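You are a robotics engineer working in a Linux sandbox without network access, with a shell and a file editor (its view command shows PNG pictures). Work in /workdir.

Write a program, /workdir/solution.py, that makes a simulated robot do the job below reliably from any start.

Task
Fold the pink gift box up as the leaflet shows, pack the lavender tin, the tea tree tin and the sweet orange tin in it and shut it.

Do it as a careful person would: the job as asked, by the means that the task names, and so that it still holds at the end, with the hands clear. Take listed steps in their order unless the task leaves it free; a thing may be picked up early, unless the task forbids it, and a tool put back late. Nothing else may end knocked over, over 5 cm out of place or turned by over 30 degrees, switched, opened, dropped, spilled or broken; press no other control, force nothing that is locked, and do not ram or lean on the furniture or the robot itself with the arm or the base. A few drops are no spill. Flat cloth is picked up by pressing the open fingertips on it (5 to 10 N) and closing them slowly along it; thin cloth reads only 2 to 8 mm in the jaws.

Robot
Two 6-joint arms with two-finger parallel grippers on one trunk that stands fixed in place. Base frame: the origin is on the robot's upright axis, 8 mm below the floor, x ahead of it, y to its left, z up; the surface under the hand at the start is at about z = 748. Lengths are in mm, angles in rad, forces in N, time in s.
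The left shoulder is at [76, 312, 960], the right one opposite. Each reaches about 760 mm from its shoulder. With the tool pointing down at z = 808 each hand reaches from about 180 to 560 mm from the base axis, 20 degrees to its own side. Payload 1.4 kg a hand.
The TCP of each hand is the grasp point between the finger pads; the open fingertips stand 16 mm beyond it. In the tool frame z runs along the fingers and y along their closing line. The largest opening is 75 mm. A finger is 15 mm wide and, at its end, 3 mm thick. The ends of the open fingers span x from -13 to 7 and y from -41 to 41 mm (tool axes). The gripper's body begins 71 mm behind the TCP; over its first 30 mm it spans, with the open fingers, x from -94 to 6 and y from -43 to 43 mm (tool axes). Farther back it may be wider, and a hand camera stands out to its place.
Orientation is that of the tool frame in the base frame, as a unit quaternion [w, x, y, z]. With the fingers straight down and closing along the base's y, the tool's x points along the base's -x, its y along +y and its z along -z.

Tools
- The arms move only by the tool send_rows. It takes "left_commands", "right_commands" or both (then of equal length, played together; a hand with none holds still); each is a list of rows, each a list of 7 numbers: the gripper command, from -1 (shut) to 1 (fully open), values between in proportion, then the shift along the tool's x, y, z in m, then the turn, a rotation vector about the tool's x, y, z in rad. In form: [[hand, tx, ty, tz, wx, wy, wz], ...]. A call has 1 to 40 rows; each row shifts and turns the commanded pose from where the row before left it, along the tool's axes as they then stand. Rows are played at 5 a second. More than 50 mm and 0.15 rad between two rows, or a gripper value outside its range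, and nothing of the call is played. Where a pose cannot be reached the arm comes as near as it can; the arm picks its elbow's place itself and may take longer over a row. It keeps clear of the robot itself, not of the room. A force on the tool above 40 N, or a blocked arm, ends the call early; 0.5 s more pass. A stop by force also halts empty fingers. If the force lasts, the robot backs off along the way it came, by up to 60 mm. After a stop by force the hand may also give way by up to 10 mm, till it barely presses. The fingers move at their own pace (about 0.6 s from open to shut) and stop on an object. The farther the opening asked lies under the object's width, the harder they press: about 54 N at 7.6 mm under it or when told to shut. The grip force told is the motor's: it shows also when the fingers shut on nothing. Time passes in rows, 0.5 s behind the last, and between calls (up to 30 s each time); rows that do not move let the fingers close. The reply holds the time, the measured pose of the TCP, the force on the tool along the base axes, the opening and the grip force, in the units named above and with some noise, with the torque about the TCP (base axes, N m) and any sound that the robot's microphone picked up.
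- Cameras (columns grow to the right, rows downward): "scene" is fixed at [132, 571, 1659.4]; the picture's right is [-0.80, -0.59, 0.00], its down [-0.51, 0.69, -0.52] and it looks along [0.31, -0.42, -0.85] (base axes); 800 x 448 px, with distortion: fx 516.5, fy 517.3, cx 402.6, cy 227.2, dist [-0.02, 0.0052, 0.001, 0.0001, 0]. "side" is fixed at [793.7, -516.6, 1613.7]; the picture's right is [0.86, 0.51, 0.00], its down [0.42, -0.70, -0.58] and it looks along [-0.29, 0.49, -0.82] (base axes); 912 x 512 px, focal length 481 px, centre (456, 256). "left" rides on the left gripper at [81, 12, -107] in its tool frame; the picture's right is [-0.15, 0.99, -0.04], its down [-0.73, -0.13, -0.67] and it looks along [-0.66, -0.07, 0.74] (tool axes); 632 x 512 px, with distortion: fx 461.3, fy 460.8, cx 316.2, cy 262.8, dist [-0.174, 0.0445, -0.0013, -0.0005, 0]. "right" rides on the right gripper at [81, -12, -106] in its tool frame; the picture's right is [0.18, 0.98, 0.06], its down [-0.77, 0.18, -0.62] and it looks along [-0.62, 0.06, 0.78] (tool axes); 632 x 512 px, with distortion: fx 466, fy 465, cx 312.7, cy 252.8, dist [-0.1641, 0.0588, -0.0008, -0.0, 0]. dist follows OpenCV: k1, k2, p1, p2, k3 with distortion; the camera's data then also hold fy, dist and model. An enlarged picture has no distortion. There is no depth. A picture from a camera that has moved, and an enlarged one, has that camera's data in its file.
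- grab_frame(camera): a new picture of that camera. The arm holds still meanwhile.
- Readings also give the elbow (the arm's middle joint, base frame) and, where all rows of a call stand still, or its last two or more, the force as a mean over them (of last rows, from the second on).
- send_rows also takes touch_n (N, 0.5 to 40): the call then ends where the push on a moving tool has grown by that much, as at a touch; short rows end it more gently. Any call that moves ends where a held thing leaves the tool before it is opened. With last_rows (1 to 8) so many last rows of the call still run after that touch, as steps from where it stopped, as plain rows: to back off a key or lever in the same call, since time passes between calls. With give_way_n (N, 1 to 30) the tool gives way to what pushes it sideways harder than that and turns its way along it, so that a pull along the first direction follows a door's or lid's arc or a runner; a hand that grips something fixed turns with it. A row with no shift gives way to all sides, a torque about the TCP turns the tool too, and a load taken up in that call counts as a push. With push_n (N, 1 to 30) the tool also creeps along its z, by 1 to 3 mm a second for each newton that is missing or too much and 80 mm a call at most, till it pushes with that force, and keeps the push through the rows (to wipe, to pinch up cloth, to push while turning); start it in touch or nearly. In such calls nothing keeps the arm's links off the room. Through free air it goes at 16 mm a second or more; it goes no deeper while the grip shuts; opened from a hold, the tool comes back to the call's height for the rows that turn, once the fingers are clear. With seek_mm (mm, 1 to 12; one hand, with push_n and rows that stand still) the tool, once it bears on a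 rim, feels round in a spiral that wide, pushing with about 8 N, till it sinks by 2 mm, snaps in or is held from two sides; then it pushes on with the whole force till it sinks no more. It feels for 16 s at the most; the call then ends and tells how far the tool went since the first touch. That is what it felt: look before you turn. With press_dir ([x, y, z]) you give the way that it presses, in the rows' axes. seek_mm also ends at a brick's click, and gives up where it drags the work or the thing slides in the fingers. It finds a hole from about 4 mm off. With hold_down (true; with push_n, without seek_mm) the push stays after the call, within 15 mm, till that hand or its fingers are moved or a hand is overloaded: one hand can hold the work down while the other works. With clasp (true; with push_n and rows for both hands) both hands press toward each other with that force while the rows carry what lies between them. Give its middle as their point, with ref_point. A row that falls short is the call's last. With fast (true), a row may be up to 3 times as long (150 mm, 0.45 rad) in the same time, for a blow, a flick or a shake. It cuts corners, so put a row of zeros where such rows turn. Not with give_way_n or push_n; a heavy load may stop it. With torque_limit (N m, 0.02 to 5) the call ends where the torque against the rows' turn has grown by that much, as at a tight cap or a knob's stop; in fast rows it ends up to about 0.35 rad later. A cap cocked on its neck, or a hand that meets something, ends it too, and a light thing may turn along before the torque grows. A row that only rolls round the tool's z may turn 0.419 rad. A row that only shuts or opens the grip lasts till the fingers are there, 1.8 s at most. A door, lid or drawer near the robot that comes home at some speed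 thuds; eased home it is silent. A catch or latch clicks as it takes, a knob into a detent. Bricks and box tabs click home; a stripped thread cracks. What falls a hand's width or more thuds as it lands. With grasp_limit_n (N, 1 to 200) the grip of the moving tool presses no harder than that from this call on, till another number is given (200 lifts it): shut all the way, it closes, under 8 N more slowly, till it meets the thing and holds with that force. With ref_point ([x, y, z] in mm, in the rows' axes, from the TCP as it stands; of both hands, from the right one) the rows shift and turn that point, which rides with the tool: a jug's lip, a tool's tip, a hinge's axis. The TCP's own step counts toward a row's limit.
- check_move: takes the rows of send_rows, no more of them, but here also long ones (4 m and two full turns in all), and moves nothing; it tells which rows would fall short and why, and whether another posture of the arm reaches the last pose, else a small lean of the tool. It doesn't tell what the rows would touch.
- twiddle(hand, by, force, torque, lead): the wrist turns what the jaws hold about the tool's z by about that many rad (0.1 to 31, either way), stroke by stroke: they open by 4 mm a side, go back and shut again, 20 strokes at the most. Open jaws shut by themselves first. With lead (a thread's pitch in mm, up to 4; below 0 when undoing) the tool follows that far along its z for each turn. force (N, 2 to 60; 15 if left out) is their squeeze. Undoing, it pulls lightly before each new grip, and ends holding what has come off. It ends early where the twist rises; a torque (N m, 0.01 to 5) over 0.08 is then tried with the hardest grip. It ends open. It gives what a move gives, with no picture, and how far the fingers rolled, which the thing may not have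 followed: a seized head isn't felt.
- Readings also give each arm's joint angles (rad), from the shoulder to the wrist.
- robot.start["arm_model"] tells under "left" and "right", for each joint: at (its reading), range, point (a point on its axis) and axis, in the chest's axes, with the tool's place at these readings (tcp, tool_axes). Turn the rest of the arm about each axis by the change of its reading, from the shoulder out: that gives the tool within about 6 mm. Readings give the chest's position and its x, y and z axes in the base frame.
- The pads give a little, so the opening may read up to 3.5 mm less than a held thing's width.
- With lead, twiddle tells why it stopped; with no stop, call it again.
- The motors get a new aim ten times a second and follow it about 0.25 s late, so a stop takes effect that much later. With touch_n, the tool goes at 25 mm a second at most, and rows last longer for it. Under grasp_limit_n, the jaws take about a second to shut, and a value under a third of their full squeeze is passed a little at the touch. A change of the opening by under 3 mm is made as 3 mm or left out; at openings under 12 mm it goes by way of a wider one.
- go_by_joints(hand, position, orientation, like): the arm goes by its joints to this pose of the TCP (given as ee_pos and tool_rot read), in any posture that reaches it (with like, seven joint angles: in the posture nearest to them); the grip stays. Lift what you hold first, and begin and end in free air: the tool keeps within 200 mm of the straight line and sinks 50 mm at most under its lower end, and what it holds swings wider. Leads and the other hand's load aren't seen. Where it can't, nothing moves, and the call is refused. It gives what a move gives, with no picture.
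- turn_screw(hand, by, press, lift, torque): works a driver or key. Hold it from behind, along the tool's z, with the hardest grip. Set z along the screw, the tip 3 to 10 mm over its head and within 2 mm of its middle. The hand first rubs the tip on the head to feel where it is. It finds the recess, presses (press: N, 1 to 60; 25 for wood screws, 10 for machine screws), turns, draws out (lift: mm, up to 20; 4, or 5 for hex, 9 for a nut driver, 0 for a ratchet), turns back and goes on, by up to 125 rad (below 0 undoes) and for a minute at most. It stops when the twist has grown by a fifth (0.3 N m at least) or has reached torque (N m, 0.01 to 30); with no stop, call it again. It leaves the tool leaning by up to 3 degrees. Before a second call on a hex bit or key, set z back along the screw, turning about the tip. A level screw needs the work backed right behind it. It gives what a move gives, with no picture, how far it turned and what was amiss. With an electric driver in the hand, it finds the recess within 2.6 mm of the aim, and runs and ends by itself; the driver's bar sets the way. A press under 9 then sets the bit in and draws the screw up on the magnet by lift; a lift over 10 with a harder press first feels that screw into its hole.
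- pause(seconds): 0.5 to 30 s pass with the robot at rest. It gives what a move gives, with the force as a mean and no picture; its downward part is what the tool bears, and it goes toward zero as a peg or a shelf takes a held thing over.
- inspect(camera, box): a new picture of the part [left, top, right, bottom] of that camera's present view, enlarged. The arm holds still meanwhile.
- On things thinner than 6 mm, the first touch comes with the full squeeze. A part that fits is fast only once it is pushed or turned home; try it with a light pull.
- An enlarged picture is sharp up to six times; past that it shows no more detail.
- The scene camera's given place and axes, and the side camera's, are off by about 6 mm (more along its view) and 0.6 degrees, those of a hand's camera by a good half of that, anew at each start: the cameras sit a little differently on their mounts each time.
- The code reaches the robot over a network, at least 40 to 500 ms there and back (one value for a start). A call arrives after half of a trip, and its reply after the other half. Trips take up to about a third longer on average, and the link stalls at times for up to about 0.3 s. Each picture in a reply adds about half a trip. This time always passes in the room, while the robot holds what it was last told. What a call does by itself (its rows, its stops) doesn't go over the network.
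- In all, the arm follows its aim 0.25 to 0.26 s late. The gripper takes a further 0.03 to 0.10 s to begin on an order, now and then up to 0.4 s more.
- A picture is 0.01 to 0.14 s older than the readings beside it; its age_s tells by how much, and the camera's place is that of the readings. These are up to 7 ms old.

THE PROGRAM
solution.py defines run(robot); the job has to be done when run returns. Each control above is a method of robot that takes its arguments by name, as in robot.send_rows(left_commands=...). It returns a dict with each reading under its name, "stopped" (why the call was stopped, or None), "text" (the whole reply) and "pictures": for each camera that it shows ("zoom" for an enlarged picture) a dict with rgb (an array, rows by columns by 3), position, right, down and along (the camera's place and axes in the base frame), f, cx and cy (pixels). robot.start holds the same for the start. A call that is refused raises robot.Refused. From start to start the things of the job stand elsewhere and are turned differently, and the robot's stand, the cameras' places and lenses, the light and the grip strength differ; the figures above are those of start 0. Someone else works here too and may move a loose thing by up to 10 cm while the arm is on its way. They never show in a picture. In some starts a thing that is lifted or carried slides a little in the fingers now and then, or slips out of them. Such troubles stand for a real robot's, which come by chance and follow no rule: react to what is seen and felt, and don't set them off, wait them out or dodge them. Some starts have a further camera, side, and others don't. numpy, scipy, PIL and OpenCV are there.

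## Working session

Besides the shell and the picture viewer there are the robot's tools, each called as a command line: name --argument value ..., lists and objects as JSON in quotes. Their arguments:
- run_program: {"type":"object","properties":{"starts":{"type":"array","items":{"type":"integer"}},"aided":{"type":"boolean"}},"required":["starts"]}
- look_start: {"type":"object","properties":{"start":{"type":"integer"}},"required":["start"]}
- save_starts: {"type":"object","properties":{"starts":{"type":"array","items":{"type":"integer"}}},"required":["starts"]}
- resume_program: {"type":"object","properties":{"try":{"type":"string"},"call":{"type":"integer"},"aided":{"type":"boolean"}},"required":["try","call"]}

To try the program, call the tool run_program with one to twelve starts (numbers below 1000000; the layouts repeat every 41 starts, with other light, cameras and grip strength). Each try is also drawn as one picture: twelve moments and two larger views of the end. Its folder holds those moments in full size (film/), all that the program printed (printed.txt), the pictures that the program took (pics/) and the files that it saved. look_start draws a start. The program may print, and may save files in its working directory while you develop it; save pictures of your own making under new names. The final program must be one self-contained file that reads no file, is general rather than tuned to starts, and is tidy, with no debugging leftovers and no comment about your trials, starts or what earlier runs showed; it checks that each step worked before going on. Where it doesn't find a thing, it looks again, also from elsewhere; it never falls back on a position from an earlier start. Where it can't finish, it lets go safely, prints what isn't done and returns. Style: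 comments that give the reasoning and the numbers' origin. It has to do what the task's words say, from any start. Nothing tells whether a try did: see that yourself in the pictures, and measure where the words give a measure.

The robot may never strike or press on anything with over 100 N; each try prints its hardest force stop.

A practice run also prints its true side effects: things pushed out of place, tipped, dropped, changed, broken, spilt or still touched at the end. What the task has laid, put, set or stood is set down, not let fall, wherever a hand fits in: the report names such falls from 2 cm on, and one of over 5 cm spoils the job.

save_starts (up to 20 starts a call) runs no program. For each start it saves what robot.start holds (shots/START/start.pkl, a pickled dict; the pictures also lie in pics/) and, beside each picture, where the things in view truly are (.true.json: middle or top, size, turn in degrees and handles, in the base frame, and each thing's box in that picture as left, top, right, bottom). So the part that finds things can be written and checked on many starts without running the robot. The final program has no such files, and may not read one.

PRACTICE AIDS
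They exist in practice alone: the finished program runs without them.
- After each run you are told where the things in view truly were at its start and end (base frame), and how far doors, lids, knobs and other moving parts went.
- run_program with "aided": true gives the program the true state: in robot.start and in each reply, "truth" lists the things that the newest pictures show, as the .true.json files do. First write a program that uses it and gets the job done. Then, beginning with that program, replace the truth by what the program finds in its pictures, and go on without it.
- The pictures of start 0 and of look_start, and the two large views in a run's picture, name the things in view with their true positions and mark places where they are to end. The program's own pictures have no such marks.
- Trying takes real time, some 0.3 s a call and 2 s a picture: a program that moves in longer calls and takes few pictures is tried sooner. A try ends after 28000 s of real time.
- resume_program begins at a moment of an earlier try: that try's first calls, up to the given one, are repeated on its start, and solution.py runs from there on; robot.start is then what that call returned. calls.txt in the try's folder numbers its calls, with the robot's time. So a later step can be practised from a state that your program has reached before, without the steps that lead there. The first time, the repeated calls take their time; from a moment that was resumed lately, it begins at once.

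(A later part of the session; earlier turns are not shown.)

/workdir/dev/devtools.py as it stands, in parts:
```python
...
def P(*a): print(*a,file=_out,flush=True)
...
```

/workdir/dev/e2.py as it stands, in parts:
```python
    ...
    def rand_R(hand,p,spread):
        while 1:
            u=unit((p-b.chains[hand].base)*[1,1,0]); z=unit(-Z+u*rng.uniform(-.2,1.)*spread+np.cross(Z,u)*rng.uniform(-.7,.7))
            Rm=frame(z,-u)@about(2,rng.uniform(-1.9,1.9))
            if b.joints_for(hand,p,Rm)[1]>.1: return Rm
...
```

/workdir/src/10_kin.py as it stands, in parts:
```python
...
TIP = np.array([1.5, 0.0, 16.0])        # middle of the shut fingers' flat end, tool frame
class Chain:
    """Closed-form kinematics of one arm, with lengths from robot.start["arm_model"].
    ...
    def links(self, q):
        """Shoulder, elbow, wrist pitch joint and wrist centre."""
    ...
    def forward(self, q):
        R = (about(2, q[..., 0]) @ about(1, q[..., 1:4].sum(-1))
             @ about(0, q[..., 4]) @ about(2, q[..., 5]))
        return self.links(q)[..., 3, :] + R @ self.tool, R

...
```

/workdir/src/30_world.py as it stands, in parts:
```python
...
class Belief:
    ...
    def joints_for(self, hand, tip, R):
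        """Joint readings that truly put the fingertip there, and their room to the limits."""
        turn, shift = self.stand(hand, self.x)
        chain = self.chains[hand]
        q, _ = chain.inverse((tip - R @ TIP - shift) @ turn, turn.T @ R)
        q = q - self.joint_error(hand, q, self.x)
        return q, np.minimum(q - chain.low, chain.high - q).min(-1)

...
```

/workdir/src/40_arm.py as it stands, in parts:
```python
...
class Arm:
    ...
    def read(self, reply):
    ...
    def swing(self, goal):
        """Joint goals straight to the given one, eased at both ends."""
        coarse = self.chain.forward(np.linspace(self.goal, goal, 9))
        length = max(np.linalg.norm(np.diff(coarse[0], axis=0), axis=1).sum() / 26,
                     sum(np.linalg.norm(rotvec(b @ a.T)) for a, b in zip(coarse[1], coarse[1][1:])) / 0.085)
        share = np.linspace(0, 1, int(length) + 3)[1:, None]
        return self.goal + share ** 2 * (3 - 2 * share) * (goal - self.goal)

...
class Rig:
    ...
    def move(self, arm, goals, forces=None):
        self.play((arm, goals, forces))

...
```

```bash
cd /workdir && cat src/30_world.py src/35_edges.py
```

```text
# ---------------------------------------------------------------------------
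# What is believed about the world: one Kalman filter over the arms' and cameras' errors,
# the box's place and its creases.
# ---------------------------------------------------------------------------

HANDS = ("left", "right")


class Belief:
    def __init__(self, start):
        self.at, mean, spread = {}, [], []

        def add(key, sigma, value=0.0):
            self.at[key] = np.arange(len(mean), len(mean) + len(sigma))
            mean.extend(np.broadcast_to(value, len(sigma)))
            spread.extend(sigma)

        # The spreads follow the robot's data sheet: the hand is off by 2 to 6 degrees, which
        # the small wrist motors account for, and cameras by 6 mm and 0.6 degrees or half of it.
        for hand in HANDS:
            add((hand, "joints"), rad([0.5, 0.4, 0.4, 2.8, 1.4, 2.5]))
            add((hand, "sag"), [0.004, 0.004], [0.007, 0.004])
            add((hand, "stand"), [11, 3, 2.5, 0.006, 0.007, 0.004], [0, 0, 0, 0, -0.008, 0])
            add((hand, "camera"), [3.5, 3.5, 4.5, 0.006, 0.006, 0.006])
        for camera in ("scene", "side"):
            add((camera, "camera"), [8, 8, 8, 0.011, 0.011, 0.011])
        add("shake", [0.0] * 6)             # what the model leaves open in one picture
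        add("box", [0.0] * 4)               # x, y, z, yaw
        add("creases", [0.0] * len(CREASES))
        self.x = np.array(mean, float)
        self.P = np.diag(np.square(spread))
        self.chains = {hand: Chain(start, hand) for hand in HANDS}

    def reset(self, index, value, sigma):
        self.x[index] = value
        self.P[index, :] = self.P[:, index] = 0
        self.P[index, index] = np.square(sigma)

    def loosen(self, index, sigma):
        self.P[index, index] += np.square(sigma)

    def crease(self, name):
        return self.at["creases"][CREASES.index(name)]

    def angles(self, x=None):
        return dict(zip(CREASES, (self.x if x is None else x)[self.at["creases"]]))

    def box_pose(self, x=None):
        box = (self.x if x is None else x)[self.at["box"]]
        return box[:3], about(2, box[3])

    def joint_error(self, hand, q, x):
        """True less read joint angles: fixed offsets, and the wrist's sag under the hand."""
        pitch = q[..., 1:4].sum(-1)
        error = np.zeros_like(q) + x[self.at[hand, "joints"]]
        error[..., 3:5] += x[self.at[hand, "sag"]] * np.stack(
            [np.sin(pitch) * np.cos(q[..., 4]), np.cos(pitch) * np.sin(q[..., 4])], axis=-1)
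        return error

    def stand(self, hand, x):
        """Rotation and shift of the whole arm, turning about the middle of the work area."""
        stand, middle = x[self.at[hand, "stand"]], np.array([400.0, -100.0, 850.0])
        turn = rot(stand[3:])
        return turn, stand[:3] + middle - turn @ middle

    def tool_pose(self, hand, q, x=None):
        """Where the TCP truly is at these joint readings."""
        x = self.x if x is None else x
        p, R = self.chains[hand].forward(q + self.joint_error(hand, q, x))
        turn, shift = self.stand(hand, x)
        return p @ turn.T + shift, turn @ R

    def joints_for(self, hand, tip, R):
        """Joint readings that truly put the fingertip there, and their room to the limits."""
        turn, shift = self.stand(hand, self.x)
        chain = self.chains[hand]
        q, _ = chain.inverse((tip - R @ TIP - shift) @ turn, turn.T @ R)
        q = q - self.joint_error(hand, q, self.x)
        return q, np.minimum(q - chain.low, chain.high - q).min(-1)

    def jacobian(self, function, x, index):
        base = function(x)
        columns = []
        for i in index:
            moved = x.copy()
            moved[i] += 1e-5
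            columns.append((function(moved) - base) / 1e-5)
        return np.array(columns).T

    def update(self, index, J, residual, sigma):
        """Kalman update with measurements J @ (change of x[index]) = residual."""
        weighted = J / np.square(np.broadcast_to(sigma, len(J)))[:, None]
        information = J.T @ weighted
        gain = self.P[:, index] @ np.linalg.inv(
            np.eye(len(index)) + information @ self.P[np.ix_(index, index)])
        self.x = self.x + gain @ (weighted.T @ residual)
        self.P = self.P - gain @ information @ self.P[index, :]
        self.P = (self.P + self.P.T) / 2

    def arm_index(self, hand):
        return np.concatenate([self.at[hand, part] for part in ("joints", "sag", "stand")])


class View:
    """A picture with its camera, placed by the belief rather than by the readings."""

    def __init__(self, belief, camera, picture, arm=None):
        self.belief, self.camera, self.rgb = belief, camera, picture["rgb"]
        self.focal = np.array([picture["f"], picture.get("fy", picture["f"])])
        self.centre = np.array([picture["cx"], picture["cy"]]) - 0.5    # as array indices
        self.dist = np.array(picture.get("dist", [0] * 5), float)
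        self.position = np.array(picture["position"], float)
        self.axes = np.array([picture[key] for key in ("right", "down", "along")], float).T
        self.index = np.r_[belief.at[camera, "camera"], belief.at["shake"]]
        self.q = None
        if arm is not None:                 # a hand camera is kept in the tool's frame
            self.q = arm.q + arm.slack()
            self.position, self.axes = arm.mount
            self.index = np.r_[self.index, belief.arm_index(camera)]

    def mount(self, x):
        error = x[self.belief.at[self.camera, "camera"]]
        return self.position + error[:3], rot(error[3:]) @ self.axes

    def pose(self, x=None):
        x = self.belief.x if x is None else x
        position, axes = self.mount(x)
        if self.q is not None:
            p, R = self.belief.tool_pose(self.camera, self.q, x)
            position, axes = p + R @ position, R @ axes
        shake = x[self.belief.at["shake"]]
        return position + shake[:3], rot(shake[3:]) @ axes

    def pixels(self, points, pose=None):
        """Pixels of points; those behind or far beside the lens get absurd ones."""
        position, axes = pose or self.pose()
        local = (points - position) @ axes
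        u, v = np.moveaxis(np.clip(local[..., :2] / np.maximum(local[..., 2:], 1), -9, 9), -1, 0)
        k1, k2, p1, p2, k3 = self.dist
        r2 = np.minimum(u * u + v * v, 1.8)
        gain = 1 + r2 * (k1 + r2 * (k2 + r2 * k3))
        return self.centre + self.focal * np.stack(
            [u * gain + 2 * p1 * u * v + p2 * (r2 + 2 * u * u),
             v * gain + p1 * (r2 + 2 * v * v) + 2 * p2 * u * v], axis=-1)

    def inside(self, pixels, border=3):
        size = np.array(self.rgb.shape[1::-1])
        return ((pixels > border) & (pixels < size - 1 - border)).all(-1)


def sample(image, pixels):
    pixels = pixels.astype(np.float32)
    return cv2.remap(image, pixels[..., 0], pixels[..., 1], cv2.INTER_LINEAR,
                     borderMode=cv2.BORDER_REPLICATE)


def pinkness(rgb):
    """Blue and red against green: about 0.3 higher on the card than on wood or grey."""
    log = np.log(rgb + 12.0)
    return log[..., 2] + 0.6 * log[..., 0] - 1.6 * log[..., 1]


def calibrate_mount(view):
    """Correct a hand camera's place by where the open fingers' black tips show in it."""
    tips = np.array([[6.4, -38.5, 15.5], [6.4, 38.5, 15.5]])
    belief = view.belief
    pose = view.mount(belief.x)
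    found = []
    for tip in tips:
        guess = view.pixels(tip, pose)
        ahead = unit(guess - view.pixels(tip * [1, 1.03, 0.3], pose))
        aside, along = np.meshgrid(np.arange(-45, 45, 0.25), np.arange(-55, 45, 0.25))
        grid = guess + along[..., None] * ahead + aside[..., None] * [-ahead[1], ahead[0]]
        _, dark = cv2.threshold(sample(view.rgb, grid).max(2), 0, 1,
                                cv2.THRESH_BINARY_INV + cv2.THRESH_OTSU)
        _, labels = cv2.connectedComponents(dark)
        rows, columns = np.nonzero(labels == np.bincount(labels[0], minlength=2)[1:].argmax() + 1)
        if len(rows) == 0 or not 45 < rows.max() < len(dark) - 8:
            return False
        # A true tip is a wedge; a dark slot or table edge that touches it spoils that shape.
        widths = [np.ptp(columns[rows == rows.max() - 4 * back]) / 4 for back in (2, 10)]
        if not (3 < widths[0] < 14 and 3 < widths[1] - widths[0] < 14):
            return False
        end = rows >= rows.max() - 6
        found.append(grid[rows.max(), int(round(columns[end].mean()))])
    index = belief.at[view.camera, "camera"]
    J = belief.jacobian(lambda x: view.pixels(tips, view.mount(x)).ravel(), belief.x, index)
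    residual = (np.array(found) - view.pixels(tips, pose)).ravel()
    expected = J @ belief.P[np.ix_(index, index)] @ J.T + np.eye(4)
    if residual @ np.linalg.solve(expected, residual) > 25:
        return False
    belief.update(index, J, residual, 0.8)
    return True


def edge_geometry(belief, x):
    """Cut-edge points in the base frame, with their outward normals and their panels' normals."""
    origin, turn = belief.box_pose(x)
    poses = panel_poses(belief.angles(x))
    R = (turn @ np.array([poses[name][0] for name in NAMES]))[EDGE_OWNERS]
    t = (np.array([poses[name][1] for name in NAMES]) @ turn.T + origin)[EDGE_OWNERS]
    return (np.einsum("nij,nj->ni", R, EDGE_POINTS) + t,
            np.einsum("nij,nj->ni", R, EDGE_NORMALS), R[:, :, 2])


def best_match(A, offsets, tries, rng):
    """Pick for each edge point one of its candidate offsets so that all agree with A @ z.

    z has a unit normal prior. The search anneals from several draws of that prior and returns
    the chosen offsets with their weights (near 1: agrees, near 0: hidden or mismatched).
    """
    U, S, _ = np.linalg.svd(A, full_matrices=False)
    A = (U * S)[:, S > 0.3]
    rows, best = np.arange(len(A)), None
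    reach = np.linalg.norm(A, axis=1)
    for attempt in range(tries):
        z = rng.normal(size=A.shape[1]) * (attempt > 0)
        for share in np.r_[np.geomspace(0.8, 0.02, 11), 0, 0]:
            scale = 0.7 + share * reach
            chosen = offsets[rows, np.abs(offsets - (A @ z)[:, None]).argmin(1)]
            weight = 1 / (1 + ((chosen - A @ z) / (2 * scale)) ** 2) ** 2
            weighted = A * (weight / scale ** 2)[:, None]
            z = np.linalg.solve(weighted.T @ A + np.eye(len(z)), weighted.T @ chosen)
        score = weight.sum() - z @ z / 2
        if best is None or score > best[0]:
            best = score, chosen, weight
    return best[1:]


def fit_box(view):
    """Update the belief so that the box's cut edges lie on the picture's; returns the match."""
    belief = view.belief
    belief.reset(belief.at["shake"], 0, [0.4] * 3 + [0.0012] * 3)
    index = np.r_[view.index, belief.at["box"], belief.at["creases"]]
    index = index[np.diag(belief.P)[index] > 1e-12]
    values, vectors = np.linalg.eigh(belief.P[np.ix_(index, index)])
    root = vectors * np.sqrt(np.maximum(values, 0))
    smooth = cv2.GaussianBlur(view.rgb.astype(np.float32), (0, 0), 0.8)
    pink = pinkness(smooth)
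    dark = cv2.dilate(cv2.erode((smooth.mean(2) < 55).astype(np.uint8), np.ones((11, 11))),
                      np.ones((19, 19))).astype(np.float32)
    rng = np.random.default_rng(0)
    x = belief.x.copy()
    for stage in range(3):
        points, normals, faces = edge_geometry(belief, x)
        points = points + SKIN * faces
        pose = view.pose(x)
        pixels = view.pixels(points, pose)
        tangent = unit(view.pixels(points + np.cross(normals, faces), pose) - pixels)
        across = np.stack([-tangent[:, 1], tangent[:, 0]], axis=1)
        across *= np.sign(np.sum(across * (view.pixels(points + normals, pose) - pixels), 1))[:, None]
        use = view.inside(pixels, -30 if stage == 0 else 3)
        if use.sum() < 10:
            return 0, 0

        def offset(x):
            points, _, faces = edge_geometry(belief, x)
            return np.sum((view.pixels(points + SKIN * faces, view.pose(x)) - pixels) * across, 1)[use]

        J = belief.jacobian(offset, x, index)
        reach = int(min(70, 5 + 3 * np.linalg.norm(J @ root, axis=1).max()) if stage == 0 else 12 / stage)
        steps = np.arange(-reach - 4, reach + 4.1, 0.5)
        grid = pixels[use, None] + across[use, None] * steps[:, None]
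        profile = cv2.GaussianBlur(sample(pink, grid), (13, 1), 2.2)
        score = np.zeros_like(profile)
        score[:, 3:-3] = profile[:, :-6] - profile[:, 6:]
        left, middle, right = score[:, :-2], score[:, 1:-1], score[:, 2:]
        peak = (middle > left) & (middle >= right) & (middle > 0.06) & (view.inside(grid) & (sample(dark, grid) < 0.5))[:, 1:-1]
        place = steps[1:-1] + 0.25 * (right - left) / np.maximum(2 * middle - left - right, 1e-6)
        order = np.argsort(-middle * peak, axis=1)[:, :4]
        offsets = np.take_along_axis(np.where(peak, place, 1e3), order, 1) + (J @ (x - belief.x)[index])[:, None]
        chosen, weight = best_match(J @ root, offsets, 12 if stage == 0 else 1, rng)
        before = belief.x, belief.P
        belief.update(index, J, chosen, 1.0 / np.sqrt(weight + 1e-12))
        x = belief.x
        if stage < 2 or weight.sum() < 25:
            belief.x, belief.P = before
    view.matched = pixels[use], weight
    return int(weight.sum()), int(use.sum())
```

```bash
cd /workdir && cat src/40_arm.py dev/devtools.py dev/e1.py dev/e2.py dev/mk.sh dev/show.py
```

```text
# ---------------------------------------------------------------------------
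# Moving the arms
# ---------------------------------------------------------------------------

STIFFNESS = np.array([80, 80, 80, 10, 10, 10]) * 1e3    # N mm per rad, from pressing on the table
STICTION = np.array([4, 14, 9, 8, 9, 7]) * 1e-3         # rad that each joint trails its command
FULL_OPENING = 75.0


def quaternion(R):
    vector = rotvec(R)
    angle = np.linalg.norm(vector)
    return [float(v) for v in np.r_[np.cos(angle / 2), np.sin(angle / 2) * unit(vector)]]


class Arm:
    """One arm: its readings, the pose last commanded, and paths turned into rows."""

    def __init__(self, belief, hand, start):
        self.belief, self.hand, self.chain = belief, hand, belief.chains[hand]
        self.read(start)
        self.command = self.q.copy()        # joints of the commanded pose
        self.goal = self.q.copy()           # joints that this command is meant to give
        self.heading = np.zeros(6)          # which way each joint last moved, -1 to 1
        self.bias = np.zeros(6)             # steady part of reading less command
        self.force = np.zeros(3)            # what the fingertip is told to press with
        self.grip = FULL_OPENING
        picture = start["pictures"][hand]
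        p, R = self.chain.forward(self.q)
        axes = np.array([picture[key] for key in ("right", "down", "along")]).T
        self.mount = R.T @ (picture["position"] - p), R.T @ axes

    def read(self, reply):
        q = self.chain.from_reading(reply[self.hand + "_joint angles"])
        # The angles are rounded to 1 mrad, the position more finely: let it correct them.
        J = self.chain.tip_jacobian(q)
        miss = reply[self.hand + "_ee_pos"] - self.chain.forward(q)[0]
        self.q = q + J @ np.linalg.solve(J.T @ J + 1e4 * np.eye(3), miss)
        self.opening = reply[self.hand + "_opening"]
        self.felt = np.array(reply[self.hand + "_force"])

    def slack(self):
        """The first joint's gear has 0.15 degrees of play either way."""
        return self.heading * [-0.0026, 0, 0, 0, 0, 0]

    def pose(self, q=None):
        """True fingertip and tool axes, by default as now read."""
        p, R = self.belief.tool_pose(self.hand, self.q + self.slack() if q is None else q)
        return p + R @ TIP, R

    def line(self, poses, step=15.0):
        """Joint goals, one a row, along straight lines through these (fingertip, axes) poses."""
        tips, axes = [], []
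        tip, R = self.pose(self.goal)
        for next_tip, next_R in poses:
            turn = rotvec(next_R @ R.T)
            count = int(np.ceil(max(np.linalg.norm(next_tip - tip), 170 * np.linalg.norm(turn), 0.1) / step))
            for share in np.arange(1, count + 1) / count:
                tips.append(tip + share * (next_tip - tip))
                axes.append(rot(share * turn) @ R)
            tip, R = next_tip, next_R
        goals, room = self.belief.joints_for(self.hand, np.array(tips), np.array(axes))
        if room.min() < -0.02:
            raise Failed(f"the {self.hand} hand cannot reach along its way")
        return goals

    def swing(self, goal):
        """Joint goals straight to the given one, eased at both ends."""
        coarse = self.chain.forward(np.linspace(self.goal, goal, 9))
        length = max(np.linalg.norm(np.diff(coarse[0], axis=0), axis=1).sum() / 26,
                     sum(np.linalg.norm(rotvec(b @ a.T)) for a, b in zip(coarse[1], coarse[1][1:])) / 0.085)
        share = np.linspace(0, 1, int(length) + 3)[1:, None]
        return self.goal + share ** 2 * (3 - 2 * share) * (goal - self.goal)

    def rows(self, goals, forces):
        """Rows that lead the soft joints to the goals, ahead by their friction and load."""
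        rows = []
        for goal, force in zip(goals, forces):
            self.heading = np.clip(self.heading + (goal - self.goal) / 0.003, -1, 1)
            self.goal, self.force = goal, force
            command = goal + STICTION * self.heading - self.bias
            if force.any():
                command = command + self.chain.tip_jacobian(goal) @ force / STIFFNESS
            rows += self.rows_to(np.clip(command, self.chain.low + 0.03, self.chain.high - 0.03))
        return rows

    def rows_to(self, command):
        (p, next_p), (R, next_R) = self.chain.forward(np.array([self.command, command]))
        shift, turn = R.T @ (next_p - p), rotvec(R.T @ next_R)
        if np.linalg.norm(shift) > 48 or np.linalg.norm(turn) > 0.145:      # a row's limits
            return self.rows_to((self.command + command) / 2) + self.rows_to(command)
        self.command = command
        return [[2 * self.grip / FULL_OPENING - 1, *map(float, shift / 1000), *map(float, turn)]]


class Rig:
    """Both arms and the cameras, with the belief that they feed."""

    def __init__(self, robot):
        self.robot = robot
        self.belief = Belief(robot.start)
        self.arms = {hand: Arm(self.belief, hand, robot.start) for hand in HANDS}
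        self.left, self.right = self.arms["left"], self.arms["right"]
        self.heard = ""

    def take(self, reply):
        for arm in self.arms.values():
            arm.read(reply)
        self.heard += reply["text"]

    def play(self, *moves):
        """Run (arm, joint goals, fingertip forces) for one arm, or for both at once."""
        count = max(len(goals) for _, goals, _ in moves)
        for first in range(0, count, 32):       # leaves room for rows that have to be halved
            before = {arm: dict(vars(arm)) for arm, _, _ in moves}
            rows = {}
            for arm, goals, forces in moves:
                forces = np.broadcast_to(arm.force if forces is None else forces, (len(goals), 3))
                part = np.minimum(np.arange(first, min(first + 32, count)), len(goals) - 1)
                rows[arm.hand + "_commands"] = arm.rows(np.asarray(goals)[part], forces[part])
            longest = max(map(len, rows.values()))
            for own in rows.values():
                own += [own[-1][:1] + [0.0] * 6] * (longest - len(own))
            # A row that falls short would shift all later ones, so none may.
            verdict = self.robot.check_move(**rows)["text"] if longest <= 40 else "too long: would fall short"
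            if "would fall short" in verdict:
                for arm, state in before.items():
                    vars(arm).update(state)
                raise Failed(verdict)
            reply = self.robot.send_rows(**rows)
            self.take(reply)
            if reply["stopped"] or "out of reach" in reply["text"]:
                for arm in before:
                    arm.command, arm.goal, arm.force = arm.q.copy(), arm.q.copy(), np.zeros(3)
                raise Failed(reply["stopped"] or "an arm fell short")

    def move(self, arm, goals, forces=None):
        self.play((arm, goals, forces))

    def view(self, camera):
        picture = self.robot.grab_frame(camera=camera)["pictures"][camera]
        return View(self.belief, camera, picture, self.arms.get(camera))


# ---- dev only ----
import pickle, time, traceback
from PIL import Image
np.set_printoptions(precision=1,suppress=True,linewidth=220)
_out=open('log.txt','w')
def P(*a): print(*a,file=_out,flush=True)
TRUTH={}
SHORT={'right side':'side+','left side':'side-','right front ear':'front ear+','left front ear':'front ear-','right back ear':'back ear+','left back ear':'back ear-','front wall':'front','wall top':'top','inner wall':'inner','back wall':'back','lid':'lid','lid flap':'flap','right lid wing':'wing+','left lid wing':'wing-'}
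class Spy:
    def __init__(s,robot):
        s._r=robot; s.start=robot.start; s.Refused=robot.Refused; s.n=0; s.t=0; s.fresh=set(); s.note(robot.start)
    def note(s,r):
        s.fresh=set()
        for t in r.get('truth',[]):
            k=SHORT.get(t['name'][14:],t['name']); TRUTH[k]=t; s.fresh.add(k)
        s.t=r.get('time_s',s.t)
    def __getattr__(s,k):
        def f(**kw):
            s.n+=1; r=getattr(s._r,k)(**kw); s.note(r)
            if k in('send_rows','go_by_joints','pause'):
                ex=[l for l in r['text'].split('\n') if not l.startswith(('left_','right_','chest','time','right joints','left joints'))]
                if ex: P('   !!',s.n,ex)
            return r
        return f
def true_box():
    b=TRUTH['pink gift box']; return np.r_[b['centre'],rad(b['yaw'])]
def tstate(rig):
    if 'pink gift box' not in TRUTH: return ''
    b=TRUTH['pink gift box']; fr=rig.robot.fresh
    return f"box{[int(v) for v in b['centre']]} {b['yaw']:.0f} t{b.get('tilt')}{'' if 'pink gift box' in fr else '?'} "+' '.join(f"{k.replace('front ear','fe').replace('back ear','be')}={TRUTH[k]['now']:.0f}{'' if k in fr else '?'}" for k in CREASES if k in TRUTH and abs(TRUTH[k]['now'])>.6)
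def inbox(rig,p):
    o,R=rig.belief.box_pose(); return (p-o)@R
def S(rig,name,arm=None):
    P(f'{rig.robot.n} {rig.robot.t:.0f}s',name,*([inbox(rig,arm.pose()[0]),'goal',inbox(rig,arm.pose(arm.goal)[0]),'F',arm.felt@rig.belief.box_pose()[1]] if arm else []),tstate(rig))
def snap(rig,name,cam='side',at=(0,0,20),w=170):
    v=View(rig.belief,cam,rig.robot.start['pictures'][cam]); o,R=rig.belief.box_pose(); c=o+R@np.array(at,float); u=v.pixels(c); w=w*v.focal[0]/np.linalg.norm(c-v.position)
    r=rig.robot.inspect(camera=cam,box=[int(u[0]-w),int(u[1]-w*.56),int(u[0]+w),int(u[1]+w*.56)])
    Image.fromarray(r['pictures']['zoom']['rgb']).save(f's{rig.robot.n:03d}_{name}.png')
def draw(view,name):
    I=view.rgb.copy()
    for u,w in zip(*getattr(view,'matched',([],[]))): cv2.circle(I,(int(u[0]),int(u[1])),1,(0,255,0) if w>.4 else (0,0,255),-1)
    Image.fromarray(I).save(name+'.png')
def frame(z,x):
    z=unit(z); x=unit(x-z*(z@x)); return np.c_[x,np.cross(z,x),z]
def calibrate(rig):
    b=rig.belief; tb=true_box(); b.reset(b.at['box'],tb,[.4,.4,.4,.006])
    home={}
    for arm,sg in((rig.left,1),(rig.right,-1)):
        home[arm]=b.joints_for(arm.hand,np.array([300,sg*400,tb[2]+170]),frame(-Z,-X))[0]
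    rig.home=home
    rig.move(rig.left,rig.left.swing(home[rig.left]))
    for arm in(rig.right,rig.left):
        o,R=b.box_pose()
        for at,tilt,roll,h in(((0,60),.35,0,170),((0,0),.5,1.2,110),((0,0),.5,-1.2,110)):
            c=o+R@np.r_[at,0]; u=unit((c-arm.chain.base)*[1,1,0])
            for extra in np.arange(0,.8,.1):
                Rm=frame(-Z*np.cos(tilt+extra)+u*np.sin(tilt+extra),-u)@about(2,roll); d=Rm@[-.5,0,.86]
                q,room=b.joints_for(arm.hand,c+d*h/d[2],Rm)
                if room>.1: break
            else: continue
            
            try: rig.move(arm,arm.swing(q))
            except Failed as e: P(e); continue
            v=rig.view(arm.hand); t0=time.time()
            P(arm.hand,calibrate_mount(v),fit_box(v),round(time.time()-t0,2),'miss',arm.pose()[0]-arm.pose(arm.goal)[0],(arm.q-arm.goal)*1000)
        P(np.degrees(b.x[b.at[arm.hand,'joints']]),b.x[b.at[arm.hand,'stand']]*[1,1,1,57,57,57],b.x[b.at[arm.hand,'camera']][:3])
        arm.grip=0; rig.move(arm,arm.swing(home[arm]))
def run(robot):
    rig=Rig(Spy(robot))
    try: experiment(rig)
    except Exception: P(traceback.format_exc())
def experiment(rig):
    calibrate(rig); b=rig.belief; L,R=rig.left,rig.right; o,B=b.box_pose()
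    W=lambda *p:o+B@np.array(p,float)
    def to(arm,p,Rm):
        q,room=b.joints_for(arm.hand,p,Rm); P('room',room.round(2)); rig.move(arm,arm.swing(q))
    RL=B@frame([-.2,.6,-.8],X)
    to(L,W(-20,-20,60),RL); S(rig,'L above',L)
    for z in (12,6,3,1): rig.move(L,L.line([(W(-20,-20,z),RL)])); S(rig,'L',L)
    rig.move(L,[L.goal]*2,-8*Z); S(rig,'L press',L); P((L.q-L.command)*1000)
    RR=B@frame([-.12,-.2,-.9],X)
    to(R,W(158,0,60),RR); S(rig,'R above',R)
    for z in (10,4,1): rig.move(R,R.line([(W(158,0,z),RR)])); S(rig,'R',R)
    rig.move(R,[R.goal]*2,-2*Z); S(rig,'R press',R)
    rig.view('right')
    rig.move(R,R.line([(W(149,0,1),RR)],4),B@[-3,0,-1]); S(rig,'R in',R); P((R.q-R.command)*1000)
    snap(rig,'in',at=(80,0,20))
    for a in range(10,151,10):
        r=48.5 if a<50 else 40
        rig.move(R,R.line([(W(96.5+4+r*np.cos(rad(a)),0,r*np.sin(rad(a))),RR)],4),B@[-3*(a<45),0,0]); S(rig,f'a{a}',R)
        if a in(20,50,100): snap(rig,f'a{a}',at=(80,0,20))
        if a>=120: break
    rig.move(R,R.line([(W(150,0,50),RR)])); S(rig,'off',R)
    for t in(1,3,10,30): rig.robot.pause(seconds=t); S(rig,'wait')
    snap(rig,'end',at=(80,0,20))
import re
def experiment(rig):
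    b=rig.belief; L,R=rig.left,rig.right; b.x[:]=0; rng=np.random.default_rng(1); data=[]
    L.grip=R.grip=0
    hl=b.joints_for('left',np.array([300,400,900.]),frame(-Z,-X))[0]; hr=b.joints_for('right',np.array([380,-350,850.]),frame(-Z,-X))[0]
    rig.move(L,L.swing(hl)); rig.move(R,R.swing(hr))
    def rand_R(hand,p,spread):
        while 1:
            u=unit((p-b.chains[hand].base)*[1,1,0]); z=unit(-Z+u*rng.uniform(-.2,1.)*spread+np.cross(Z,u)*rng.uniform(-.7,.7))
            Rm=frame(z,-u)@about(2,rng.uniform(-1.9,1.9))
            if b.joints_for(hand,p,Rm)[1]>.1: return Rm
    def probe(p0,p1,Rm,kind):
        q,room=b.joints_for('right',np.linspace(p0,p1,34),np.array([Rm]*34))
        if room.min()<.03: return False
        qs=np.r_[np.linspace(R.command,q[0],6)[:-1],q]; p,RR=R.chain.forward(qs)
        rows=[[-1,*map(float,RR[i].T@(p[i+1]-p[i])/1000),*map(float,rotvec(RR[i].T@RR[i+1]))] for i in range(len(qs)-1)]
        t=rig.robot.check_move(right_commands=rows)['text']; m=re.search(r'\(row (\d+): ([^;]*)',t)
        data.append((kind,qs,L.q.copy(),L.command.copy(),int(m[1]) if m else None,m[2] if m else '')); return True
    n=0
    while n<110:
        p=np.array([170,rng.uniform(-150,120),rng.uniform(740,860)]); n+=probe(p+[170,0,0],p,rand_R('right',p+[60,0,0],.7),'body')
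    for k in range(8):
        pl=np.array([rng.uniform(330,450),rng.uniform(-150,30),760]); rig.move(L,L.swing(b.joints_for('left',pl+[0,0,20],rand_R('left',pl,1.3))[0]))
        n=0
        while n<22:
            p=pl+[rng.uniform(-70,70),rng.uniform(0,60),rng.uniform(20,70)]; d=unit([rng.uniform(-.6,.6),-1,rng.uniform(0,.4)])
            n+=probe(p+220*d,p,rand_R('right',p,.8),'arm')
    pickle.dump((slim(rig.robot.start),data),open('coll.pkl','wb'))
def slim(r): return {k:v for k,v in r.items() if k!='pictures'}
#!/bin/bash
# dev/mk.sh EXPERIMENT : builds solution.py = src + devtools + experiment
cd /workdir; cat src/*.py dev/devtools.py dev/$1.py > solution.py; python3 -m py_compile solution.py
import sys,glob
from PIL import Image,ImageDraw
# show.py PATTERN [cols] [width] [rundir] : contact sheet -> pics/w.png
d=sys.argv[4] if len(sys.argv)>4 else sorted(glob.glob('/workdir/runs/*'))[-1]
fs=[f for p in sys.argv[1].split(',') for f in sorted(glob.glob(d+'/'+p))];c=int(sys.argv[2]) if len(sys.argv)>2 else 3;w=int(sys.argv[3]) if len(sys.argv)>3 else 500
ims=[Image.open(f).convert('RGB') for f in fs];ims=[i.resize((w,int(w*i.height/i.width)),Image.LANCZOS) for i in ims];h=max(i.height for i in ims)
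W=Image.new('RGB',(c*w,h*((len(ims)+c-1)//c)))
for k,(f,i) in enumerate(zip(fs,ims)):
    ImageDraw.Draw(i).text((4,2),f.split('/')[-1],fill=(255,255,0));W.paste(i,(k%c*w,k//c*h))
W.save('/workdir/pics/w.png')
```

```bash
cd /workdir && python3 - <<'E'
s=open('dev/e2.py').read()
s=s.replace("""; rig.move(L,L.swing(b.joints_for('left',pl+[0,0,20],rand_R('left',pl,1.3))[0]))
""","""
        try: rig.move(L,L.swing(b.joints_for('left',pl+[0,0,40],rand_R('left',pl+[0,0,40],1.3))[0]))
        except Failed as e: P(e); continue
""").replace("for k in range(8):","for k in range(12):").replace("rng.uniform(20,70)]","rng.uniform(30,90)]")
open('dev/e2.py','w').write(s)
E
dev/mk.sh e2; ls runs; ls start0/pics
```

```text
001_start0
003_start0
004_start0
005_start0
005_start11
005_start8
006_start0
007_start8
008_start8
009_start8
010_start8
000_left.json
000_left.png
000_right.json
000_right.png
000_scene.json
000_scene.png
000_side.json
000_side.png
```

run_program --starts '[8]' --aided true

```text
start 8: the program ran to its end; ended at 104 s after 402 calls; force stops 0; side effects: none; picture: runs/011_start8/film.png
truly, at the start (base frame, mm): pink gift box middle [405.0, -35.0, 744.0], turned 163.0 degrees; lavender tin middle [367.0, 343.0, 756.0], turned 120.0 degrees; pink gift box inside top [405.0, -37.0, 745.0], turned 163.0 degrees; tea tree tin middle [438.0, 311.0, 756.0], turned 38.0 degrees; sweet orange tin middle [294.0, 413.0, 756.0], turned -165.0 degrees; pink gift box right side middle [290.0, 0.0, 744.0], turned to 0.0 degrees (shut 90.0, open 0.0); pink gift box right front ear middle [316.0, 84.0, 744.0], turned to -0.0 degrees (shut 90.0, open 0.0); pink gift box right back ear middle [265.0, -81.0, 744.0], turned to 0.0 degrees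 (shut 90.0, open 0.0); tin tray middle [385.0, 348.0, 748.0], turned -132.0 degrees; pink gift box front wall middle [431.0, 47.0, 744.0], turned to -0.0 degrees (shut 90.0, open 0.0); pink gift box wall top middle [439.0, 73.0, 744.0], turned to -0.0 degrees (shut 90.0, open 0.0); pink gift box back wall middle [380.0, -117.0, 744.0], turned to -0.0 degrees (shut 90.0, open 0.0); pink gift box inner wall middle [447.0, 98.0, 744.0], turned to -0.0 degrees (shut 90.0, open 0.0); pink gift box right lid wing middle [251.0, -164.0, 744.0], turned to 0.0 degrees (shut 90.0, open 0.0); pink gift box lid middle [356.0, -194.0, 744.0], turned to -0.0 degrees (shut 90.0, open 0.0); pink gift box left side middle [520.0, -71.0, 744.0], turned to 0.0 degrees (shut 90.0, open 0.0)
truly, at the end (base frame, mm): pink gift box middle [405.0, -35.0, 744.0], turned 163.0 degrees; lavender tin middle [367.0, 343.0, 756.0], turned 120.0 degrees; pink gift box inside top [405.0, -37.0, 745.0], turned 163.0 degrees; tea tree tin middle [438.0, 311.0, 756.0], turned 38.0 degrees; sweet orange tin middle [294.0, 413.0, 756.0], turned -165.0 degrees; pink gift box back wall middle [380.0, -117.0, 744.0], turned to -0.0 degrees (shut 90.0, open 0.0); pink gift box lid middle [356.0, -194.0, 744.0], turned to -0.0 degrees (shut 90.0, open 0.0); pink gift box right back ear middle [265.0, -81.0, 744.0], turned to 0.0 degrees (shut 90.0, open 0.0); pink gift box right lid wing middle [251.0, -164.0, 744.0], turned to 0.0 degrees (shut 90.0, open 0.0); pink gift box left back ear middle [495.0, -152.0, 744.0], turned to 0.0 degrees (shut 90.0, open 0.0); pink gift box left lid wing middle [460.0, -229.0, 744.0], turned to 0.0 degrees (shut 90.0, open 0.0); pink gift box lid flap middle [333.0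, -267.0, 744.0], turned to 0.0 degrees (shut 90.0, open 0.0); pink gift box right side middle [290.0, 0.0, 744.0], turned to 0.0 degrees (shut 90.0, open 0.0); pink gift box left side middle [520.0, -71.0, 744.0], turned to 0.0 degrees (shut 90.0, open 0.0); pink gift box front wall middle [431.0, 47.0, 744.0], turned to -0.0 degrees (shut 90.0, open 0.0); pink gift box wall top middle [439.0, 73.0, 744.0], turned to -0.0 degrees (shut 90.0, open 0.0)
truly, parts that move: pink gift box right side turns from 90 (shut) to 0 (open) degrees: 0 at the start, 0 to 0 on the way, 0 at the end; pink gift box right front ear turns from 90 (shut) to 0 (open) degrees: -0 at the start, -0 to -0 on the way, -0 at the end; pink gift box right back ear turns from 90 (shut) to 0 (open) degrees: 0 at the start, 0 to 0 on the way, 0 at the end; pink gift box front wall turns from 90 (shut) to 0 (open) degrees: -0 at the start, -0 to -0 on the way, -0 at the end; pink gift box wall top turns from 90 (shut) to 0 (open) degrees: -0 at the start, -0 to -0 on the way, -0 at the end; pink gift box back wall turns from 90 (shut) to 0 (open) degrees: -0 at the start, -0 to -0 on the way, -0 at the end; pink gift box inner wall turns from 90 (shut) to 0 (open) degrees: -0 at the start, -0 to -0 on the way, -0 at the end; pink gift box right lid wing turns from 90 (shut) to 0 (open) degrees: 0 at the start, 0 to 0 on the way, 0 at the end
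```

View /workdir/start0/pics/000_side.png

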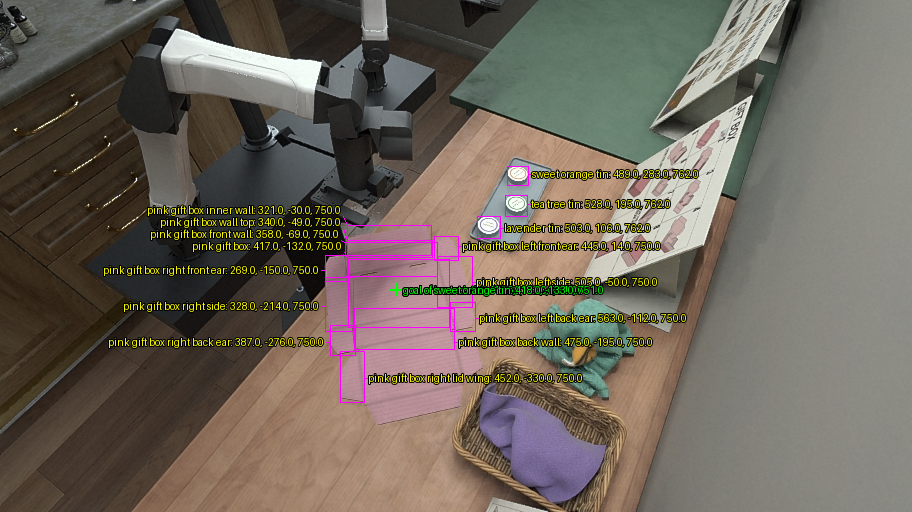

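```bash
cd /workdir && cat runs/011_start8/log.txt | cut -c1-200 | head; cat > dev/coll.py <<'E'
import pickle,sys,numpy as np
exec(open('src/10_kin.py').read())
np.set_printoptions(precision=0,suppress=True,linewidth=200)
st,data=pickle.load(open('runs/011_start8/coll.pkl','rb'))
C={h:Chain(st,h) for h in('left','right')}
if __name__=='__main__':
  from collections import Counter
  print(Counter((d[0],d[5][:70]) for d in data))
  n=0
  for kind,qs,lq,lc,row,why in data:
    if kind=='body' and row and row>5 and n<45:
        n+=1
        p,R=C['right'].forward(qs[row]); print(row,'cam',p+R@[81,-12,-106],'wrist',C['right'].links(qs[row])[3],'tip',p+R@TIP,'heel',p+R@[-94,0,-71],'z',R[:,2]*100,'x',R[:,0]*100)
E
python3 dev/coll.py
```

```text
Counter({('arm', 'the arm would meet the other arm'): 190, ('body', "the arm would meet the robot's body"): 81, ('arm', ''): 66, ('body', ''): 29, ('arm', "the arm would meet the robot's body"): 8})
36 cam [253. -77. 959.] wrist [ 128.  -57. 1019.] tip [180. -36. 839.] heel [ 86. -21. 927.] z [  5.  20. -98.] x [ 94. -34.  -2.]
20 cam [248. -91. 887.] wrist [172.  23. 913.] tip [263. -28. 756.] heel [195.  65. 816.] z [ 42.  -5. -91.] x [ 33. -92.  20.]
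28 cam [ 174. -115.  845.] wrist [283. -73. 920.] tip [222. -11. 754.] heel [315.  -5. 843.] z [-12.  46. -88.] x [-86. -49. -14.]
18 cam [332.  54. 871.] wrist [200.  67. 915.] tip [273.  98. 745.] heel [168. 106. 820.] z [ 16.  25. -96.] x [ 95. -31.   8.]
37 cam [ 51.   8. 918.] wrist [ 140.  -11. 1024.] tip [175.  23. 842.] heel [225.  -7. 958.] z [ 42.  14. -90.] x [-90.  18. -39.]
10 cam [180. -32. 856.] wrist [251. -44. 975.] tip [314. -12. 801.] heel [346. -36. 924.] z [ 55.  14. -82.] x [-83.  12. -54.]
24 cam [ 165. -113.  859.] wrist [ 284. -175.  895.] tip [242. -76. 741.] heel [ 330. -149.  801.] z [ -0.  45. -89.] x [-92.  35.  18.]
35 cam [139. -88. 904.] wrist [ 229. -195.  903.] tip [185. -74. 766.] heel [ 250. -181.  798.] z [ -9.  50. -86.] x [-59.  67.  45.]
17 cam [ 175. -192.  859.] wrist [ 237. -150.  977.] tip [ 278. -109.  798.] heel [313. -98. 922.] z [ 41.  33. -85.] x [-74. -42. -52.]
36 cam [ 102. -174.  940.] wrist [ 190. -281.  948.] tip [ 180. -143.  821.] heel [ 236. -255.  854.] z [ 12.  60. -79.] x [-70.  62.  37.]
10 cam [185.   1. 831.] wrist [263. -18. 944.] tip [314.  28. 769.] heel [354.  -4. 888.] z [ 50.  22. -84.] x [-87.  14. -48.]
15 cam [255. -12. 895.] wrist [168.  97. 893.] tip [288.  37. 761.] heel [205. 129. 797.] z [ 57. -11. -81.] x [ 35. -86.  37.]
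13 cam [188. -85. 835.] wrist [282. -70. 937.] tip [299. -36. 753.] heel [359. -43. 867.] z [ 32.  22. -92.] x [-92. -13. -36.]
37 cam [ 84. -35. 888.] wrist [203. -74. 948.] tip [175.  27. 792.] heel [262. -32. 868.] z [  9.  52. -85.] x [-99.  14.  -2.]
36 cam [ 148. -221.  881.] wrist [ 211. -134.  970.] tip [ 180. -115.  785.] heel [237. -66. 890.] z [ -2.  30. -95.] x [-57. -79. -23.]
38 cam [ 123. -102.  923.] wrist [ 115.   -2. 1020.] tip [170.   8. 841.] heel [158.  70. 954.] z [ 35.  29. -89.] x [-20. -91. -37.]
26 cam [ 219. -110.  886.] wrist [181.  19. 920.] tip [232. -51. 753.] heel [201.  55. 820.] z [ 26. -14. -96.] x [  9. -98.  17.]
37 cam [  87. -130.  906.] wrist [ 207. -187.  949.] tip [175. -65. 809.] heel [ 262. -141.  869.] z [  7.  61. -79.] x [-97.  23.  10.]
37 cam [143. -75. 869.] wrist [193. -15. 985.] tip [175.  55. 812.] heel [220.  74. 931.] z [  3.  56. -83.] x [-49. -71. -50.]
30 cam [ 120. -157.  909.] wrist [180. -43. 963.] tip [ 211. -129.  799.] heel [249. -36. 880.] z [ 35. -30. -89.] x [-71. -71.  -4.]
19 cam [318. -29. 878.] wrist [202.  12. 944.] tip [268.  62. 775.] heel [179.  83. 866.] z [ 16.  42. -89.] x [ 79. -60. -14.]
34 cam [302.  52. 862.] wrist [222.  85. 972.] tip [191. 111. 788.] heel [150. 133. 909.] z [-36.  26. -90.] x [ 76. -47. -44.]
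12 cam [183.  47. 844.] wrist [275.  40. 948.] tip [304.  48. 763.] heel [357.  33. 879.] z [ 39.   1. -92.] x [-91.  15. -38.]
28 cam [203. -54. 879.] wrist [164.  50. 962.] tip [222.  55. 783.] heel [189. 124. 887.] z [ 30.  26. -92.] x [  7. -96. -25.]
38 cam [ 232. -135.  796.] wrist [228. -61. 914.] tip [170. -14. 742.] heel [190.  26. 863.] z [-35.  47. -81.] x [ 11. -84. -53.]
36 cam [192. -49. 881.] wrist [169.  29. 993.] tip [180.  79. 813.] heel [170. 120. 935.] z [  5.  49. -87.] x [  7. -87. -49.]
28 cam [177. -38. 846.] wrist [189.  74. 927.] tip [222.  55. 743.] heel [229. 133. 846.] z [ 25.  13. -96.] x [-31. -93. -21.]
16 cam [ 168. -121.  857.] wrist [ 267. -152.  950.] tip [ 283. -116.  767.] heel [ 344. -153.  875.] z [ 32.  13. -94.] x [-92.  27. -28.]
13 cam [280.   8. 939.] wrist [162.  81. 930.] tip [299.  59. 804.] heel [189. 120. 833.] z [ 60.   5. -80.] x [ 61. -68.  41.]
38 cam [285. -35. 869.] wrist [229.  16. 986.] tip [170.  32. 808.] heel [153.  69. 931.] z [-48.  24. -84.] x [ 61. -60. -52.]
15 cam [300. -79. 887.] wrist [174. -22. 906.] tip [288. -12. 757.] heel [179.  30. 812.] z [ 44.  21. -87.] x [ 74. -63.  22.]
34 cam [ 156. -215.  880.] wrist [ 221. -110.  944.] tip [ 191. -138.  761.] heel [248. -65. 851.] z [  -2.    5. -100.] x [-58. -81.  -3.]
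18 cam [329.  96. 877.] wrist [203. 142. 913.] tip [273. 103. 743.] heel [174. 152. 810.] z [ 16. -11. -98.] x [ 89. -41.  19.]
17 cam [315.  -9. 911.] wrist [189.  47. 933.] tip [278.  12. 771.] heel [175.  65. 828.] z [ 29.  -7. -96.] x [ 82. -50.  28.]
29 cam [148. -35. 915.] wrist [110.  88. 968.] tip [216.  50. 818.] heel [170. 142. 897.] z [ 60.   4. -80.] x [ -6. -99.  -9.]
11 cam [304.  32. 905.] wrist [173.  72. 883.] tip [309.  35. 759.] heel [189.  79. 777.] z [ 56. -11. -82.] x [ 75. -36.  56.]
38 cam [ 201. -218.  856.] wrist [ 215. -135.  967.] tip [170. -92. 790.] heel [199. -47. 907.] z [-22.  46. -86.] x [-10. -89. -45.]
33 cam [ 192. -221.  963.] wrist [  88. -133.  993.] tip [ 196. -144.  839.] heel [104. -78. 902.] z [ 45.  15. -88.] x [ 55. -83.  15.]
16 cam [ 310. -124.  901.] wrist [179. -88. 931.] tip [283. -46. 781.] heel [172. -26. 843.] z [ 36.  37. -86.] x [ 83. -54.  12.]
32 cam [  65. -101.  865.] wrist [ 129. -108.  989.] tip [ 201. -125.  816.] heel [ 223. -134.  943.] z [ 58. -15. -80.] x [-77.  22. -60.]
38 cam [241. -34. 934.] wrist [ 149.   10. 1029.] tip [170.  62. 850.] heel [108.  83. 961.] z [ -6.  44. -89.] x [ 70. -62. -35.]
24 cam [ 321. -228.  838.] wrist [ 232. -177.  933.] tip [ 242. -144.  748.] heel [ 186. -112.  860.] z [-12.  34. -93.] x [ 70. -64. -32.]
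32 cam [ 141. -203.  864.] wrist [ 204. -124.  960.] tip [ 201. -105.  773.] heel [250. -62. 885.] z [ 14.  28. -95.] x [-64. -70. -31.]
34 cam [ 73. -75. 887.] wrist [ 170. -130.  970.] tip [191. -35. 809.] heel [ 249. -104.  902.] z [ 34.  44. -83.] x [-93.  31. -21.]
31 cam [ 215. -249.  878.] wrist [ 179. -152.  971.] tip [ 206. -135.  786.] heel [183. -74. 898.] z [ 11.  33. -94.] x [ 14. -94. -31.]
```

```bash
cd /workdir && sed -i 's/RR=B@frame(\[-.12,-.2,-.9\],X)/RR=B@frame([-.25,-.2,-.9],Y)/' dev/e1.py && dev/mk.sh e1
```

```text
(no output)
```

run_program --starts '[8]' --aided true

```text
start 8: the program ran to its end; ended at 128 s after 84 calls; force stops 0; side effects: gift box is still touched; picture: runs/012_start8/film.png
truly, at the start (base frame, mm): pink gift box middle [405.0, -35.0, 744.0], turned 163.0 degrees; lavender tin middle [367.0, 343.0, 756.0], turned 120.0 degrees; pink gift box inside top [405.0, -37.0, 745.0], turned 163.0 degrees; tea tree tin middle [438.0, 311.0, 756.0], turned 38.0 degrees; sweet orange tin middle [294.0, 413.0, 756.0], turned -165.0 degrees; pink gift box right side middle [290.0, 0.0, 744.0], turned to 0.0 degrees (shut 90.0, open 0.0); pink gift box right front ear middle [316.0, 84.0, 744.0], turned to -0.0 degrees (shut 90.0, open 0.0); pink gift box right back ear middle [265.0, -81.0, 744.0], turned to 0.0 degrees (shut 90.0, open 0.0); tin tray middle [385.0, 348.0, 748.0], turned -132.0 degrees; pink gift box front wall middle [431.0, 47.0, 744.0], turned to -0.0 degrees (shut 90.0, open 0.0); pink gift box wall top middle [439.0, 73.0, 744.0], turned to -0.0 degrees (shut 90.0, open 0.0); pink gift box back wall middle [380.0, -117.0, 744.0], turned to -0.0 degrees (shut 90.0,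 open 0.0); pink gift box inner wall middle [447.0, 98.0, 744.0], turned to -0.0 degrees (shut 90.0, open 0.0); pink gift box right lid wing middle [251.0, -164.0, 744.0], turned to 0.0 degrees (shut 90.0, open 0.0); pink gift box lid middle [356.0, -194.0, 744.0], turned to -0.0 degrees (shut 90.0, open 0.0); pink gift box left side middle [520.0, -71.0, 744.0], turned to 0.0 degrees (shut 90.0, open 0.0)
truly, at the end (base frame, mm): pink gift box middle [406.0, -36.0, 744.0], turned 163.0 degrees; pink gift box inside top [405.0, -38.0, 745.0], turned 163.0 degrees; tea tree tin middle [438.0, 311.0, 756.0], turned 38.0 degrees; sweet orange tin middle [294.0, 413.0, 756.0], turned -165.0 degrees; pink gift box front wall middle [431.0, 46.0, 744.0], turned to 0.0 degrees (shut 90.0, open 0.0); pink gift box right side middle [290.0, 0.0, 744.0], turned to 0.8 degrees (shut 90.0, open 0.0); pink gift box wall top middle [439.0, 72.0, 744.0], turned to -0.0 degrees (shut 90.0, open 0.0); pink gift box inner wall middle [447.0, 97.0, 744.0], turned to -0.0 degrees (shut 90.0, open 0.0); pink gift box right back ear middle [265.0, -82.0, 744.0], turned to 0.0 degrees (shut 90.0, open 0.0); pink gift box left side middle [521.0, -72.0, 744.0], turned to 0.0 degrees (shut 90.0, open 0.0); pink gift box right front ear middle [317.0, 83.0, 744.0], turned to 0.0 degrees (shut 90.0, open 0.0); pink gift box back wall middle [380.0, -118.0, 744.0], turned to 0.0 degrees (shut 90.0, open 0.0); pink gift box left front ear middle [547.0, 11.0, 744.0], turned to 0.0 degrees (shut 90.0, open 0.0); pink gift box left back ear middle [495.0, -153.0, 744.0], turned to 0.0 degrees (shut 90.0, open 0.0); pink gift box right lid wing middle [251.0, -165.0, 744.0], turned to 0.0 degrees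 (shut 90.0, open 0.0); pink gift box lid middle [356.0, -195.0, 744.0], turned to -0.0 degrees (shut 90.0, open 0.0)
truly, parts that move: pink gift box right side turns from 90 (shut) to 0 (open) degrees: 0 at the start, 0 to 0.8 on the way, 0.8 at the end; pink gift box right front ear turns from 90 (shut) to 0 (open) degrees: -0 at the start, -0 to -0 on the way, 0 at the end; pink gift box right back ear turns from 90 (shut) to 0 (open) degrees: 0 at the start, 0 to 0 on the way, 0 at the end; pink gift box front wall turns from 90 (shut) to 0 (open) degrees: -0 at the start, -0 to -0 on the way, 0 at the end; pink gift box wall top turns from 90 (shut) to 0 (open) degrees: -0 at the start, -0 to -0 on the way, -0 at the end; pink gift box back wall turns from 90 (shut) to 0 (open) degrees: -0 at the start, -0 to -0 on the way, 0 at the end; pink gift box inner wall turns from 90 (shut) to 0 (open) degrees: -0 at the start, -0 to -0 on the way, -0 at the end; pink gift box right lid wing turns from 90 (shut) to 0 (open) degrees: 0 at the start, 0 to 0 on the way, 0 at the end
```

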